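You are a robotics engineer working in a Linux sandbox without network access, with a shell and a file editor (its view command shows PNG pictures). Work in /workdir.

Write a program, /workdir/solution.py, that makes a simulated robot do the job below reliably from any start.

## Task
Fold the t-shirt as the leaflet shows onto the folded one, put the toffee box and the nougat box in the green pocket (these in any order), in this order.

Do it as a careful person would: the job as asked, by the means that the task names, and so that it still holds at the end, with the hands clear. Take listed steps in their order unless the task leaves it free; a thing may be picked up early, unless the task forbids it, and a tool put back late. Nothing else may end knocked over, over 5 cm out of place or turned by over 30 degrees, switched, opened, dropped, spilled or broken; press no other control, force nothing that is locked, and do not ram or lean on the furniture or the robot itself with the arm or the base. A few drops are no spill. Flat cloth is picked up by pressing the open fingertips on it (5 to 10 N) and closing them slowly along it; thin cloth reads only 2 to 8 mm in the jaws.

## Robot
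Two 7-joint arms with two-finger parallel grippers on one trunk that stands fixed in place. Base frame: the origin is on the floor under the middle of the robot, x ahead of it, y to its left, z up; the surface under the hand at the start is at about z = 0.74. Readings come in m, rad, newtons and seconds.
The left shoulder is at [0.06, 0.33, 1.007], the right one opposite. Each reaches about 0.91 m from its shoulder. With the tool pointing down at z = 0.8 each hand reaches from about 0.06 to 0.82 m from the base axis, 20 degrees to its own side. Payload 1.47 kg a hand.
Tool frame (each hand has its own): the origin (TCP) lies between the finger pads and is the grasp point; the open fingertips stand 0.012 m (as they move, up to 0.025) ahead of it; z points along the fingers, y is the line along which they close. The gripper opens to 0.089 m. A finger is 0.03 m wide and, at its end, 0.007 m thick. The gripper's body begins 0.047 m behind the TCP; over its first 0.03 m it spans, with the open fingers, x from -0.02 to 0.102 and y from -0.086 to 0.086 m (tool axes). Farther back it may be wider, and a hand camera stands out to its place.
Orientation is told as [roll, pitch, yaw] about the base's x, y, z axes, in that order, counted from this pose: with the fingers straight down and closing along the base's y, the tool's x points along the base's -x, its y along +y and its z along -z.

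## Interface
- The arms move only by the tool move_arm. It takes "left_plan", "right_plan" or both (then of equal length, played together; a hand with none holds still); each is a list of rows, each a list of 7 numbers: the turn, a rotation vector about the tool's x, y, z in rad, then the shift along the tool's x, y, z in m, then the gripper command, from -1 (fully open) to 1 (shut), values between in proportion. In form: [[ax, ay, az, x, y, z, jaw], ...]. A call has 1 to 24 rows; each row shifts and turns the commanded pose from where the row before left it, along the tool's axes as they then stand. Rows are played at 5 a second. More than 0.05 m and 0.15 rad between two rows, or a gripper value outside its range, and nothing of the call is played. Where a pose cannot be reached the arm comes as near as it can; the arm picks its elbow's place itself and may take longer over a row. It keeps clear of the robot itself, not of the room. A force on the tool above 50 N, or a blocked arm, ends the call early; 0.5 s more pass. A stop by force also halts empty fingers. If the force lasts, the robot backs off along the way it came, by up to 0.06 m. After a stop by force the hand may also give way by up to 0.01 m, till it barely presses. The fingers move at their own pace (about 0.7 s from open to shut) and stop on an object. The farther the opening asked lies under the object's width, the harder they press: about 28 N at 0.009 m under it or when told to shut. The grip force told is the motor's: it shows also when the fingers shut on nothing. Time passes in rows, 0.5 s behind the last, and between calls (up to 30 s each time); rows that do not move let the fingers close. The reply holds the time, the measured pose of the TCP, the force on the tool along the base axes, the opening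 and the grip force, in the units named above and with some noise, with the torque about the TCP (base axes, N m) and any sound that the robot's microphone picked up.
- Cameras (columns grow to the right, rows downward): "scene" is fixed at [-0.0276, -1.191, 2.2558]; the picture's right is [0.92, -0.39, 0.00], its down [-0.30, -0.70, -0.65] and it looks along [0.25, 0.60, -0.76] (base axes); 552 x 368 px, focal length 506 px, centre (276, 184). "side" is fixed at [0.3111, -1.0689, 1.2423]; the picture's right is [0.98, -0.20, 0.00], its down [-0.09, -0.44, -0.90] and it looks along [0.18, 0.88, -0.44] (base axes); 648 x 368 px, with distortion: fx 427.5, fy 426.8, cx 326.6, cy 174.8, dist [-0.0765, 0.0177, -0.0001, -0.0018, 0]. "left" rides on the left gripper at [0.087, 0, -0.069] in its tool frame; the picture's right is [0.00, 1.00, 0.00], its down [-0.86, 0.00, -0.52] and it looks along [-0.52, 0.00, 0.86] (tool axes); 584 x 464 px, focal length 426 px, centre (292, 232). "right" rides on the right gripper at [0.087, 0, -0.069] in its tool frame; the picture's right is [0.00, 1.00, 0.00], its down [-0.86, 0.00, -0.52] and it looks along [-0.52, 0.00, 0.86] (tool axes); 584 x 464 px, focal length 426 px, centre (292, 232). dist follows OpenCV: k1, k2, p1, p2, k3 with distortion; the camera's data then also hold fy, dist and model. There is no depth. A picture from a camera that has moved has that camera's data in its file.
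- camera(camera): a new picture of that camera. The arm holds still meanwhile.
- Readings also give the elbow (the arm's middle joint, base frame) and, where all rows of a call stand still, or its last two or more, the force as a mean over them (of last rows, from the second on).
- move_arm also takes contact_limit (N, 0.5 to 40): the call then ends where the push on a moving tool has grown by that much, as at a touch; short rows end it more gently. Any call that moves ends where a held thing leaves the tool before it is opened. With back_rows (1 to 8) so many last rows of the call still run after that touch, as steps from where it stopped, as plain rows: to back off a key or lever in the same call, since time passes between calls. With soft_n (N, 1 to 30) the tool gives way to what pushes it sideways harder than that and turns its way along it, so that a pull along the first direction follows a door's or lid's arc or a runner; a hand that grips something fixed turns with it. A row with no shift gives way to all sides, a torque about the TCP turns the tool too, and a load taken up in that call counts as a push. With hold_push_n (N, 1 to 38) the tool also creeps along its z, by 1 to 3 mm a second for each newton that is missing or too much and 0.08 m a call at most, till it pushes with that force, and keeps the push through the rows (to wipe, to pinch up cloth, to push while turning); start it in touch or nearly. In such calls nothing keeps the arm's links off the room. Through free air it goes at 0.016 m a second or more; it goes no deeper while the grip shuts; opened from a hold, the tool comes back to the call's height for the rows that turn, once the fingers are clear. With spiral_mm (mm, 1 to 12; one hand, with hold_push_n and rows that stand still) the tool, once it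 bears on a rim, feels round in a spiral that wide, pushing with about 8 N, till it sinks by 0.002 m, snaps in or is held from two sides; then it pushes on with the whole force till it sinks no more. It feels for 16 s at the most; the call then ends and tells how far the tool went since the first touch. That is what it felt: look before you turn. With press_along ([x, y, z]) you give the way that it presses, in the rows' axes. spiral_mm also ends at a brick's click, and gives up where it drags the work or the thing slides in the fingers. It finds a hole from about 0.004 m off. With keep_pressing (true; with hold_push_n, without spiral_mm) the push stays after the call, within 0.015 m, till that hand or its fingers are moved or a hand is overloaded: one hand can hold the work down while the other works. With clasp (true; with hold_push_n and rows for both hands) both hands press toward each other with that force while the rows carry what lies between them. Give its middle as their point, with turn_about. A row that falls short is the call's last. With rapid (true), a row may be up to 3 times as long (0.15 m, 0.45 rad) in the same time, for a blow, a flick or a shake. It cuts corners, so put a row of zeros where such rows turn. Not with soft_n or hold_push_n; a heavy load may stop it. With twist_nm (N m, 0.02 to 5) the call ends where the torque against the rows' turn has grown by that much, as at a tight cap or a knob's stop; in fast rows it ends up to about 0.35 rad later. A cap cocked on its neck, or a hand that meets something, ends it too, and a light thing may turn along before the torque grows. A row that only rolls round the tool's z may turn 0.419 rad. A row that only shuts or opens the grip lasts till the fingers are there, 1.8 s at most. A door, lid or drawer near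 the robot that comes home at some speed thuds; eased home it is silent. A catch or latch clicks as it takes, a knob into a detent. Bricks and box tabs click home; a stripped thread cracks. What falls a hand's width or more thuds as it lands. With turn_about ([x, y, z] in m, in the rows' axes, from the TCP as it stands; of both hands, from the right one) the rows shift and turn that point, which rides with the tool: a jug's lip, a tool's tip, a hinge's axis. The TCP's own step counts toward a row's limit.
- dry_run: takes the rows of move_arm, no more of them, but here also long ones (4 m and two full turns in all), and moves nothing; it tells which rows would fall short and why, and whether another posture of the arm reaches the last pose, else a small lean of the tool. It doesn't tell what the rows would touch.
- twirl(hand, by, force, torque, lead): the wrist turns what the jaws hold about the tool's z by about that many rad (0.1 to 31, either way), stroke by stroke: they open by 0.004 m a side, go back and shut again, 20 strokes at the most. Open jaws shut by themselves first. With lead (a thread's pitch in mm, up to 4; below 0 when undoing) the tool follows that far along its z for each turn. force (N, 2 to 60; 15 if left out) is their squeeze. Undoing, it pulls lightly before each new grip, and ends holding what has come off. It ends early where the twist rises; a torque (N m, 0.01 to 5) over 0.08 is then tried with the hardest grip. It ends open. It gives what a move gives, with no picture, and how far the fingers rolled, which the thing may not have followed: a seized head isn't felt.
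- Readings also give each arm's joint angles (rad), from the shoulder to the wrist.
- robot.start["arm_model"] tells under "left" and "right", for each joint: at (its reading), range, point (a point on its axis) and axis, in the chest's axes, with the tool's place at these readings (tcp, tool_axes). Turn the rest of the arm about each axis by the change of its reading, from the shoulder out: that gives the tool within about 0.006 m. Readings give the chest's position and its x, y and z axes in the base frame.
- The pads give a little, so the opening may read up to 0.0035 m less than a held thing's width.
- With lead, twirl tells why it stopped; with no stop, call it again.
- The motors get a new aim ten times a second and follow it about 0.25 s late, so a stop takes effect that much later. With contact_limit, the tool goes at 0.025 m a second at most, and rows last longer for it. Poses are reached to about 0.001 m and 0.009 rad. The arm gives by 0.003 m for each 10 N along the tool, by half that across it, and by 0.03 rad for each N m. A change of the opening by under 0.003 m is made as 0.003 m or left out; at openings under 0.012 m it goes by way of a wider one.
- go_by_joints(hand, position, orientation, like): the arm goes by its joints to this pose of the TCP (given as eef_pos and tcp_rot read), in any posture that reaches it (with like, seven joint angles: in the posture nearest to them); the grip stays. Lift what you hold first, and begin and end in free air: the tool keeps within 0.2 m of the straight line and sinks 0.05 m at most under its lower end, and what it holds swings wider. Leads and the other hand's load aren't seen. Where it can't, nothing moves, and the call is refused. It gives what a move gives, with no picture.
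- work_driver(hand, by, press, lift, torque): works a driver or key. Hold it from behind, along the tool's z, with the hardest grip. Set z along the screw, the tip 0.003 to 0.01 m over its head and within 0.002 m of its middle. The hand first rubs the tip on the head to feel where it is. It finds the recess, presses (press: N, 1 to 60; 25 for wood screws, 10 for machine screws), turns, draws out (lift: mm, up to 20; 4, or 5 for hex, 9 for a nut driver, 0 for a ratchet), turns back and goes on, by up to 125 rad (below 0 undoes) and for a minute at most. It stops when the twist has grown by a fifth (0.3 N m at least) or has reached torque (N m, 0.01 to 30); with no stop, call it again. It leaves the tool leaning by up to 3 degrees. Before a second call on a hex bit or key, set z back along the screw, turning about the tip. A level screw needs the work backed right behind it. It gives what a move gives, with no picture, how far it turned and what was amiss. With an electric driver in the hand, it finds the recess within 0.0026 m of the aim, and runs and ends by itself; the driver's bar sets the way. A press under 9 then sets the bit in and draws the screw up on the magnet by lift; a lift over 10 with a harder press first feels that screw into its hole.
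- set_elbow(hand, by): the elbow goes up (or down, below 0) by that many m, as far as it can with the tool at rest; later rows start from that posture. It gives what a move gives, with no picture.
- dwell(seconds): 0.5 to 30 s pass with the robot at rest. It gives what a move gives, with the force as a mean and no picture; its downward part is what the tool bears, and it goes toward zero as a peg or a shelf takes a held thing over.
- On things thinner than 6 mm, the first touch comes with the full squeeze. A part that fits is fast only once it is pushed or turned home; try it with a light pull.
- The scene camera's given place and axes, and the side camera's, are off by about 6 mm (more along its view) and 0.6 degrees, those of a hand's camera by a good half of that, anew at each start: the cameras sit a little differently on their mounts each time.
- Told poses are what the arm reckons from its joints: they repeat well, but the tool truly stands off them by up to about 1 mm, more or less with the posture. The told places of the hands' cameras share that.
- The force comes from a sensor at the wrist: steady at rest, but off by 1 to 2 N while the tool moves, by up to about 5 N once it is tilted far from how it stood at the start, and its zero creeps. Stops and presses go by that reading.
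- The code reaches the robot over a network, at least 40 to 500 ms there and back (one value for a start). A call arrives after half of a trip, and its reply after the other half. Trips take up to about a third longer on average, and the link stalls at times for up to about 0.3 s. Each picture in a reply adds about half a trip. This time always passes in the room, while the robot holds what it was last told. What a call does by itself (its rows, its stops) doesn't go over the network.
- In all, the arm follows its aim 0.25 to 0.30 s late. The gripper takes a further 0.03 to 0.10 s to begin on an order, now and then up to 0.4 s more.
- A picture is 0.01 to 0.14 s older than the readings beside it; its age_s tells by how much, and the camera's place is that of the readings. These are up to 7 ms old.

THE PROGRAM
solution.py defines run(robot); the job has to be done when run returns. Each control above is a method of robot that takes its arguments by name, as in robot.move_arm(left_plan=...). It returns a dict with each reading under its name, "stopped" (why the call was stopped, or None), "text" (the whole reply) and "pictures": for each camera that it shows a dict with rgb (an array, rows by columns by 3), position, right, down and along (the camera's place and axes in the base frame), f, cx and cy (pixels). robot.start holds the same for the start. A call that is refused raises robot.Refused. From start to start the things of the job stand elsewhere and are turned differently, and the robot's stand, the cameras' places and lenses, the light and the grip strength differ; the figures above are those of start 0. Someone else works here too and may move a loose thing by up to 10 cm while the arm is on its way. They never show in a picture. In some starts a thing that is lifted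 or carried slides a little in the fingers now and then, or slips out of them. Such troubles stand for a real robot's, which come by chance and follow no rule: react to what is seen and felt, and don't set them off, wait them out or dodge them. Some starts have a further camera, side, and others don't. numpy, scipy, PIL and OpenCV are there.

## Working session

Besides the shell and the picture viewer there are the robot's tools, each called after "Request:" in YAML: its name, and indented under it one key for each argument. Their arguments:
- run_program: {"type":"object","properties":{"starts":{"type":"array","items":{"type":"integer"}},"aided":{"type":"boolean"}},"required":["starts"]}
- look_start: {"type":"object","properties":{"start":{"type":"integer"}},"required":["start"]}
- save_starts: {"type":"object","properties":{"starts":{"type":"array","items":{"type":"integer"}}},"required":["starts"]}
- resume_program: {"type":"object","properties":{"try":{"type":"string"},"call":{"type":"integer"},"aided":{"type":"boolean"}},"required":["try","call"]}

Start 0 reads:
time: 0.0
left_eef_pos: [0.4629, 0.1728, 1.0356]
left_tcp_rot: [0.0, 0.002, 0.0]
left_force: [0.0, 0.0, 0.0]
left_torque: [0.0, 0.0, 0.0]
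left_finger_gap: 0.0888
left_gripper_force: 0.0
left_joint angles: [1.253, -0.23, -0.798, 2.009, -0.171, 1.3, -2.625]
left_elbow: [0.0859, 0.3709, 1.3011]
right_eef_pos: [0.4239, -0.1864, 1.0617]
right_tcp_rot: [0.002, -0.002, 0.0]
right_force: [0.0, 0.0, 0.0]
right_torque: [0.0, 0.0, 0.0]
right_finger_gap: 0.0888
right_gripper_force: 0.1
right_joint angles: [1.438, -0.501, -0.838, 2.061, -0.37, 1.44, -2.426]
right_elbow: [0.084, -0.4439, 1.2811]
chest position: [-0.0002, 0.0001, 1.007]
chest axes: [[1.0, 0.0004, 0.0], [-0.0004, 1.0, 0.0], [0.0, 0.0, 1.0]]
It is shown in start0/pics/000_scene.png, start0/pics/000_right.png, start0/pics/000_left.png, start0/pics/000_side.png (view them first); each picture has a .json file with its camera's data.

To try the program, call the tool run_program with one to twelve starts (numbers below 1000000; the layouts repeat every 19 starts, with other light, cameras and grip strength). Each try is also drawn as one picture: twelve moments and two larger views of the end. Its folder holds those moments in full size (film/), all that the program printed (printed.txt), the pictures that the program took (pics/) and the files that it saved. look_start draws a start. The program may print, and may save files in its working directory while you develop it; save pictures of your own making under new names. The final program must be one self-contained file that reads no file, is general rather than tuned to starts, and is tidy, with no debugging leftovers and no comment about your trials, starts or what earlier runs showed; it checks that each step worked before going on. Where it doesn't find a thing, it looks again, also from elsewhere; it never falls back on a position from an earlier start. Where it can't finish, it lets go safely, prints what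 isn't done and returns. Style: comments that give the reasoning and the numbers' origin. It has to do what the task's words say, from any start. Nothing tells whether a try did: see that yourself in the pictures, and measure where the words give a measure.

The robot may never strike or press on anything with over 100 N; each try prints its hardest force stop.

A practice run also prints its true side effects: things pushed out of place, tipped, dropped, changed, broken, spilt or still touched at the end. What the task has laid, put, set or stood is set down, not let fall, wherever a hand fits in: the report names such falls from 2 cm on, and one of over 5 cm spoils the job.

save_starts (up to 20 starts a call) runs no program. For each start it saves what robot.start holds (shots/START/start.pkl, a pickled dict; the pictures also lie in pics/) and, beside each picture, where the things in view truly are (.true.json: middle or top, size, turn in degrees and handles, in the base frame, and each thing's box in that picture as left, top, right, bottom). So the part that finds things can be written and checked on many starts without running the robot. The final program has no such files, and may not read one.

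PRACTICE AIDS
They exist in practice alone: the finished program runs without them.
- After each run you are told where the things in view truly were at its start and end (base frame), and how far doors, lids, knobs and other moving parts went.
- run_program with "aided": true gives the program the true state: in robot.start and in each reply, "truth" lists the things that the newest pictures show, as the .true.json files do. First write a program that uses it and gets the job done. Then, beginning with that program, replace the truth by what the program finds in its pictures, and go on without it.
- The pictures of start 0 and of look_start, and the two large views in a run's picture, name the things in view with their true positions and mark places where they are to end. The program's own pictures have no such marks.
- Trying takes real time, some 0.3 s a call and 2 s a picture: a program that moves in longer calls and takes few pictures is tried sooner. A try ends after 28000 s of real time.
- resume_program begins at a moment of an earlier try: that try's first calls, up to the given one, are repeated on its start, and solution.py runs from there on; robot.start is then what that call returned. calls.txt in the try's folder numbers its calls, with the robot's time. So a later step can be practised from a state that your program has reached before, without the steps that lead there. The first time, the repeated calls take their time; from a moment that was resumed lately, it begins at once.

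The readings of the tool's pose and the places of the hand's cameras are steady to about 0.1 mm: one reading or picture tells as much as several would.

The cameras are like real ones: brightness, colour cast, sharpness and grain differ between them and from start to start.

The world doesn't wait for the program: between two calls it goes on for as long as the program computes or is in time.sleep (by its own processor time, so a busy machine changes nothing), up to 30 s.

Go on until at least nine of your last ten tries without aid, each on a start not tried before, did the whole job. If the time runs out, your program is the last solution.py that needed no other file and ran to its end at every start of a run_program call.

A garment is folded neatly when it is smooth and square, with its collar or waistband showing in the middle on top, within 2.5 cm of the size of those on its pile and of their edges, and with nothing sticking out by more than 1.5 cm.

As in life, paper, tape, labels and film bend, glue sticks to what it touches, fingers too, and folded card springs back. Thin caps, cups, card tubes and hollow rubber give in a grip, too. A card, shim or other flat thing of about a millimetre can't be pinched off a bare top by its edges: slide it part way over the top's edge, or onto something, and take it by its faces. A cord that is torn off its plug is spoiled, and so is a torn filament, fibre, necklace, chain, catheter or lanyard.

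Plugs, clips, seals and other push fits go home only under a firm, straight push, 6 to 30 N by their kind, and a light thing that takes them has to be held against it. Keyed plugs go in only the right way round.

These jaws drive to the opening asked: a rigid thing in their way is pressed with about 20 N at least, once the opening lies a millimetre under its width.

```bash
cd /workdir; ls -laR . | head -50; for f in start0/pics/*.json; do echo $f; cat $f; echo; done; nproc; free -g; python3 -c "import cv2, scipy, numpy; print(cv2.__version__, scipy.__version__, numpy.__version__)"
```

```text
.:
total 16
drwxr-xr-x  4 agent agent 4096 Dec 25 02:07 .
drwxr-xr-x 22 root  root  4096 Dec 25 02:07 ..
drwxr-xr-x  2 agent agent 4096 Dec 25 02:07 pics
drwxr-xr-x  3 agent agent 4096 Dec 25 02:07 start0

./pics:
total 8
drwxr-xr-x 2 agent agent 4096 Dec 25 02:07 .
drwxr-xr-x 4 agent agent 4096 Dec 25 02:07 ..

./start0:
total 12
drwxr-xr-x 3 agent agent 4096 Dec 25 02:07 .
drwxr-xr-x 4 agent agent 4096 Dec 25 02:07 ..
drwxr-xr-x 2 agent agent 4096 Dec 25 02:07 pics

./start0/pics:
total 1344
drwxr-xr-x 2 agent agent   4096 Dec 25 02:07 .
drwxr-xr-x 3 agent agent   4096 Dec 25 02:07 ..
-rw-r--r-- 1 agent agent    196 Jan  1  1970 000_left.json
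-rw-r--r-- 1 agent agent 302443 Jan  1  1970 000_left.png
-rw-r--r-- 1 agent agent    196 Jan  1  1970 000_right.json
-rw-r--r-- 1 agent agent 417082 Jan  1  1970 000_right.png
-rw-r--r-- 1 agent agent    199 Jan  1  1970 000_scene.json
-rw-r--r-- 1 agent agent 251791 Jan  1  1970 000_scene.png
-rw-r--r-- 1 agent agent    278 Jan  1  1970 000_side.json
-rw-r--r-- 1 agent agent 376280 Jan  1  1970 000_side.png
start0/pics/000_left.json
{"position": [0.3757, 0.1726, 1.1054], "right": [-0.0012, 1.0, -0.0002], "down": [0.8567, 0.0011, 0.5157], "along": [0.5157, 0.0005, -0.8567], "f": 426.4, "cx": 292.0, "cy": 232.0, "age_s": 0.032}
start0/pics/000_right.json
{"position": [0.3369, -0.1865, 1.1308], "right": [-0.0005, 1.0, 0.0006], "down": [0.8549, 0.0001, 0.5188], "along": [0.5188, 0.0007, -0.8549], "f": 426.4, "cx": 292.0, "cy": 232.0, "age_s": 0.048}
start0/pics/000_scene.json
{"position": [-0.0276, -1.191, 2.2558], "right": [0.9205, -0.3909, 0.0], "down": [-0.2973, -0.7001, -0.6492], "along": [0.2538, 0.5976, -0.7606], "f": 505.5, "cx": 276.0, "cy": 184.0, "age_s": 0.074}
start0/pics/000_side.json
{"position": [0.3111, -1.0689, 1.2423], "right": [0.9802, -0.1978, 0.0], "down": [-0.0878, -0.4353, -0.896], "along": [0.1772, 0.8783, -0.4441], "f": 427.5, "cx": 326.6, "cy": 174.8, "fy": 426.8, "dist": [-0.0765, 0.0177, -0.0001, -0.0018, 0], "model": "radial", "age_s": 0.072}
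2
               total        used        free      shared  buff/cache   available
Mem:               3           0           3           0           0           3
Swap:              0           0           0
4.12.0 1.16.1 2.3.5
```

View /workdir/start0/pics/000_scene.png

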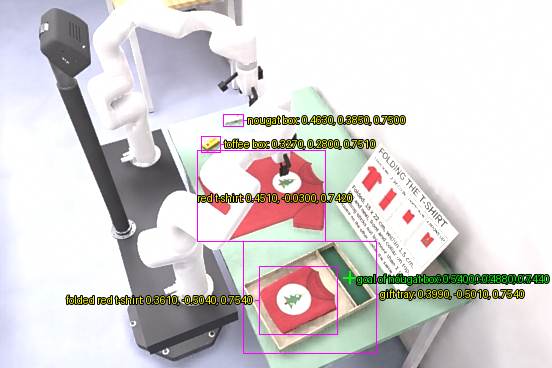

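View /workdir/start0/pics/000_right.png

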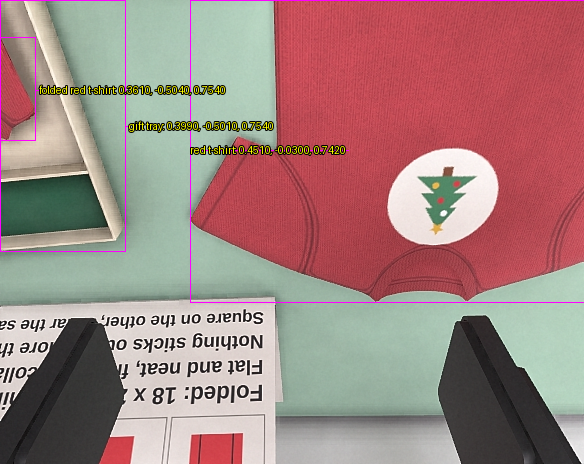

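View /workdir/start0/pics/000_left.png

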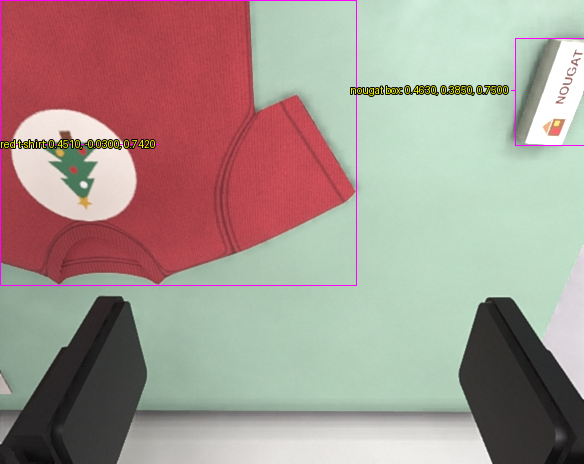

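View /workdir/start0/pics/000_side.png

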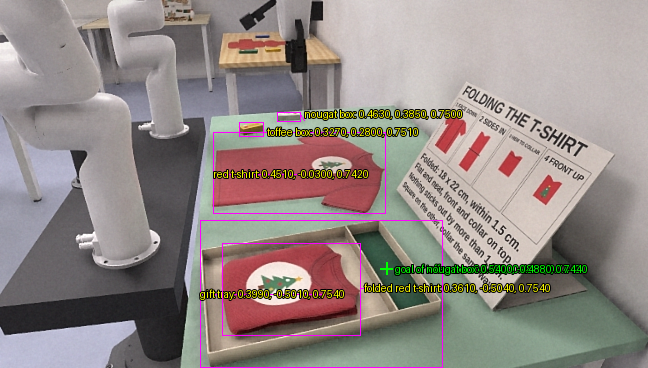

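Request:
save_starts:
  starts: [0,1,2,3,4,5,6,7,8,9,10,11,12,13,14,15,16,17,18]

```text
shots/0: start.pkl, pics/000_scene.true.json, pics/000_right.true.json, pics/000_left.true.json, pics/000_side.true.json
shots/1: start.pkl, pics/000_scene.true.json, pics/000_right.true.json, pics/000_left.true.json, pics/000_side.true.json
shots/2: start.pkl, pics/000_scene.true.json, pics/000_right.true.json, pics/000_left.true.json, pics/000_side.true.json
shots/3: start.pkl, pics/000_scene.true.json, pics/000_right.true.json, pics/000_left.true.json, pics/000_side.true.json
shots/4: start.pkl, pics/000_scene.true.json, pics/000_right.true.json, pics/000_left.true.json, pics/000_side.true.json
shots/5: start.pkl, pics/000_scene.true.json, pics/000_right.true.json, pics/000_left.true.json, pics/000_side.true.json
shots/6: start.pkl, pics/000_scene.true.json, pics/000_right.true.json, pics/000_left.true.json, pics/000_side.true.json
shots/7: start.pkl, pics/000_scene.true.json, pics/000_right.true.json, pics/000_left.true.json, pics/000_side.true.json
shots/8: start.pkl, pics/000_scene.true.json, pics/000_right.true.json, pics/000_left.true.json, pics/000_side.true.json
shots/9: start.pkl, pics/000_scene.true.json, pics/000_right.true.json, pics/000_left.true.json, pics/000_side.true.json
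shots/10: start.pkl, pics/000_scene.true.json, pics/000_right.true.json, pics/000_left.true.json, pics/000_side.true.json
shots/11: start.pkl, pics/000_scene.true.json, pics/000_right.true.json, pics/000_left.true.json, pics/000_side.true.json
shots/12: start.pkl, pics/000_scene.true.json, pics/000_right.true.json, pics/000_left.true.json, pics/000_side.true.json
shots/13: start.pkl, pics/000_scene.true.json, pics/000_right.true.json, pics/000_left.true.json, pics/000_side.true.json
shots/14: start.pkl, pics/000_scene.true.json, pics/000_right.true.json, pics/000_left.true.json, pics/000_side.true.json
shots/15: start.pkl, pics/000_scene.true.json, pics/000_right.true.json, pics/000_left.true.json, pics/000_side.true.json
shots/16: start.pkl, pics/000_scene.true.json, pics/000_right.true.json, pics/000_left.true.json, pics/000_side.true.json
shots/17: start.pkl, pics/000_scene.true.json, pics/000_right.true.json, pics/000_left.true.json, pics/000_side.true.json
shots/18: start.pkl, pics/000_scene.true.json, pics/000_right.true.json, pics/000_left.true.json, pics/000_side.true.json
```

```bash
cd /workdir; ls shots/0 shots/0/pics; cat shots/0/pics/000_scene.true.json; echo; python3 -c "
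import pickle
d=pickle.load(open('shots/0/start.pkl','rb'))
for k,v in d.items():
    if k=='pictures':
        for c,p in v.items(): print(c,{a:(b if a!='rgb' else b.shape) for a,b in p.items()})
    else: print(k,repr(v))
"
```

```text
shots/0:
pics
start.pkl

shots/0/pics:
000_left.json
000_left.png
000_left.true.json
000_right.json
000_right.png
000_right.true.json
000_scene.json
000_scene.png
000_scene.true.json
000_side.json
000_side.png
000_side.true.json
{"time_s": 0.0, "things": [{"name": "red t-shirt", "centre": [0.451, -0.03, 0.742], "corners": [[0.219, 0.137, 0.742], [0.22, -0.196, 0.742], [0.566, -0.282, 0.743], [0.566, 0.223, 0.743]], "top_z": 0.748, "own_corners": [[0.219, 0.137, 0.742], [0.22, -0.196, 0.742], [0.566, -0.282, 0.743], [0.566, 0.223, 0.743]], "lies_open": 1.0, "neck": [0.654, -0.03, 0.742], "box": [197, 150, 325, 241]}, {"name": "toffee box", "centre": [0.327, 0.28, 0.751], "size": [0.07, 0.036, 0.022], "yaw": 23.0, "tilt": 0, "foot_top_z": [0.74, 0.762], "box": [201, 136, 220, 152]}, {"name": "green pocket", "top": [0.54, -0.488, 0.744], "size": [0.24, 0.068], "yaw": -84.0}, {"name": "nougat box", "centre": [0.463, 0.385, 0.75], "size": [0.08, 0.032, 0.02], "yaw": 177.0, "tilt": 0, "foot_top_z": [0.74, 0.76], "box": [223, 114, 243, 126]}, {"name": "gift tray", "centre": [0.399, -0.501, 0.754], "size": [0.25, 0.36, 0.028], "yaw": -84.0, "tilt": 0, "foot_top_z": [0.74, 0.768], "box": [243, 241, 376, 353]}, {"name": "folded red t-shirt", "centre": [0.361, -0.504, 0.754], "size": [0.189, 0.229, 0.021], "yaw": -85.0, "tilt": 0, "foot_top_z": [0.744, 0.765], "box": [259, 266, 337, 334]}]}
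stopped None
text 'time: 0.0\nleft_eef_pos: [0.4629, 0.1728, 1.0356]\nleft_tcp_rot: [0.0, 0.002, 0.0]\nleft_force: [0.0, 0.0, 0.0]\nleft_torque: [0.0, 0.0, 0.0]\nleft_finger_gap: 0.0888\nleft_gripper_force: 0.0\nleft_joint angles: [1.253, -0.23, -0.798, 2.009, -0.171, 1.3, -2.625]\nleft_elbow: [0.0859, 0.3709, 1.3011]\nright_eef_pos: [0.4239, -0.1864, 1.0617]\nright_tcp_rot: [0.002, -0.002, 0.0]\nright_force: [0.0, 0.0, 0.0]\nright_torque: [0.0, 0.0, 0.0]\nright_finger_gap: 0.0888\nright_gripper_force: 0.1\nright_joint angles: [1.438, -0.501, -0.838, 2.061, -0.37, 1.44, -2.426]\nright_elbow: [0.084, -0.4439, 1.2811]\nchest position: [-0.0002, 0.0001, 1.007]\nchest axes: [[1.0, 0.0004, 0.0], [-0.0004, 1.0, 0.0], [0.0, 0.0, 1.0]]'
time 0.0
left_eef_pos [0.4629, 0.1728, 1.0356]
left_tcp_rot [0.0, 0.002, 0.0]
left_force [0.0, 0.0, 0.0]
left_torque [0.0, 0.0, 0.0]
left_finger_gap 0.0888
left_gripper_force 0.0
left_joint angles [1.253, -0.23, -0.798, 2.009, -0.171, 1.3, -2.625]
left_elbow [0.0859, 0.3709, 1.3011]
right_eef_pos [0.4239, -0.1864, 1.0617]
right_tcp_rot [0.002, -0.002, 0.0]
right_force [0.0, 0.0, 0.0]
right_torque [0.0, 0.0, 0.0]
right_finger_gap 0.0888
right_gripper_force 0.1
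right_joint angles [1.438, -0.501, -0.838, 2.061, -0.37, 1.44, -2.426]
right_elbow [0.084, -0.4439, 1.2811]
chest position [-0.0002, 0.0001, 1.007]
chest axes [[1.0, 0.0004, 0.0], [-0.0004, 1.0, 0.0], [0.0, 0.0, 1.0]]
scene {'position': array([-0.0276, -1.191 ,  2.2558]), 'right': array([ 0.9205, -0.3909,  0.    ]), 'down': array([-0.2973, -0.7001, -0.6492]), 'along': array([ 0.2538,  0.5976, -0.7606]), 'f': 505.5, 'cx': 276.0, 'cy': 184.0, 'age_s': 0.074, 'rgb': (368, 552, 3)}
right {'position': array([ 0.3369, -0.1865,  1.1308]), 'right': array([-5.e-04,  1.e+00,  6.e-04]), 'down': array([8.549e-01, 1.000e-04, 5.188e-01]), 'along': array([ 5.188e-01,  7.000e-04, -8.549e-01]), 'f': 426.4, 'cx': 292.0, 'cy': 232.0, 'age_s': 0.048, 'rgb': (464, 584, 3)}
left {'position': array([0.3757, 0.1726, 1.1054]), 'right': array([-1.2e-03,  1.0e+00, -2.0e-04]), 'down': array([0.8567, 0.0011, 0.5157]), 'along': array([ 5.157e-01,  5.000e-04, -8.567e-01]), 'f': 426.4, 'cx': 292.0, 'cy': 232.0, 'age_s': 0.032, 'rgb': (464, 584, 3)}
side {'position': array([ 0.3111, -1.0689,  1.2423]), 'right': array([ 0.9802, -0.1978,  0.    ]), 'down': array([-0.0878, -0.4353, -0.896 ]), 'along': array([ 0.1772,  0.8783, -0.4441]), 'f': 427.5, 'cx': 326.6, 'cy': 174.8, 'fy': 426.8, 'dist': array([-0.0765,  0.0177, -0.0001, -0.0018,  0.    ]), 'model': 'radial', 'age_s': 0.072, 'rgb': (368, 648, 3)}
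arm_model {'left': {'at': [1.25332, -0.23056, -0.79709, 2.00852, -0.17052, 1.30079, -2.6255], 'range': [[-3.05433, 3.05433], [-2.02458, 2.05949], [-3.05433, 3.05433], [-0.05236, 3.15905], [-3.05433, 3.05433], [-1.65806, 3.10669], [-3.05433, 3.05433]], 'point': [[0.06, 0.33, 0.0], [0.06, 0.33, 0.0], [0.0391, 0.3936, 0.2852], [0.0859, 0.3714, 0.2936], [0.3973, 0.21, 0.2754], [0.3973, 0.21, 0.2754], [0.4633, 0.1726, 0.1783]], 'axis': [[0.0, 0.0, -1.0], [0.95, 0.3121, 0.0], [0.0713, -0.2171, -0.9735], [0.4465, 0.8797, -0.1634], [-0.8381, 0.4752, 0.2681], [0.4932, 0.8699, 0.0001], [0.0012, -0.0007, 1.0]], 'slides': [False, False, False, False, False, False, False], 'tcp': [0.4631, 0.1727, 0.0285], 'tool_axes': [[-1.0, -0.0003, 0.0012], [-0.0003, 1.0, 0.0007], [-0.0012, 0.0007, -1.0]]}, 'right': {'at': [1.43763, -0.50143, -0.83828, 2.06054, -0.36931, 1.4392, -2.42688], 'range': [[-3.05433, 3.05433], [-2.02458, 2.05949], [-3.05433, 3.05433], [-0.05236, 3.15905], [-3.05433, 3.05433], [-1.65806, 3.10669], [-3.05433, 3.05433]], 'point': [[0.06, -0.33, 0.0], [0.06, -0.33, 0.0], [0.0413, -0.4696, 0.2569], [0.0841, -0.4443, 0.2738], [0.3659, -0.2367, 0.3014], [0.3659, -0.2367, 0.3014], [0.4236, -0.1867, 0.2046]], 'axis': [[0.0, 0.0, 1.0], [-0.9912, 0.1327, 0.0], [-0.0638, -0.4765, 0.8769], [-0.5763, 0.7349, 0.3574], [0.749, 0.6499, -0.1287], [-0.6554, 0.7552, -0.0007], [0.0024, 0.0012, -1.0]], 'slides': [False, False, False, False, False, False, False], 'tcp': [0.4239, -0.1866, 0.0548], 'tool_axes': [[-1.0, 0.0, -0.0024], [0.0, 1.0, 0.0012], [0.0024, 0.0012, -1.0]]}}
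```

```bash
cd /workdir; mkdir -p v; python3 -c "
import pickle,cv2,numpy as np
ims=[]
for s in range(19):
    d=pickle.load(open(f'shots/{s}/start.pkl','rb'))
    im=d['pictures']['scene']['rgb'][:,:,::-1].copy()
    print(s,im.shape,list(d['pictures']), d['pictures']['left']['rgb'].shape)
    im=cv2.resize(im,(552,368))
    cv2.putText(im,str(s),(5,25),0,1,(0,0,255),2)
    ims.append(im)
ims.append(ims[0]*0)
cv2.imwrite('v/a.png',np.vstack([np.hstack(ims[i*3:i*3+3]) for i in range(3)]))
cv2.imwrite('v/b.png',np.vstack([np.hstack(ims[9+i*3:9+i*3+3]) for i in range(3)]))
d=pickle.load(open(f'shots/0/start.pkl','rb'))
im=d['pictures']['side']['rgb'][:,:,::-1]
cv2.imwrite('v/c.png',cv2.resize(im[60:340,400:640],None,fx=4,fy=4,interpolation=cv2.INTER_CUBIC))
"
```

```text
0 (368, 552, 3) ['scene', 'right', 'left', 'side'] (464, 584, 3)
1 (368, 552, 3) ['scene', 'right', 'left', 'side'] (464, 584, 3)
2 (368, 552, 3) ['scene', 'right', 'left', 'side'] (464, 584, 3)
3 (368, 552, 3) ['scene', 'right', 'left', 'side'] (464, 584, 3)
4 (368, 552, 3) ['scene', 'right', 'left', 'side'] (464, 584, 3)
5 (368, 552, 3) ['scene', 'right', 'left', 'side'] (464, 584, 3)
6 (368, 552, 3) ['scene', 'right', 'left', 'side'] (464, 584, 3)
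7 (368, 552, 3) ['scene', 'right', 'left', 'side'] (464, 584, 3)
8 (368, 552, 3) ['scene', 'right', 'left', 'side'] (464, 584, 3)
9 (368, 552, 3) ['scene', 'right', 'left', 'side'] (464, 584, 3)
10 (368, 552, 3) ['scene', 'right', 'left', 'side'] (464, 584, 3)
11 (368, 552, 3) ['scene', 'right', 'left', 'side'] (464, 584, 3)
12 (368, 552, 3) ['scene', 'right', 'left', 'side'] (464, 584, 3)
13 (368, 552, 3) ['scene', 'right', 'left', 'side'] (464, 584, 3)
14 (368, 552, 3) ['scene', 'right', 'left', 'side'] (464, 584, 3)
15 (368, 552, 3) ['scene', 'right', 'left', 'side'] (464, 584, 3)
16 (368, 552, 3) ['scene', 'right', 'left', 'side'] (464, 584, 3)
17 (368, 552, 3) ['scene', 'right', 'left', 'side'] (464, 584, 3)
18 (368, 552, 3) ['scene', 'right', 'left', 'side'] (464, 584, 3)
```

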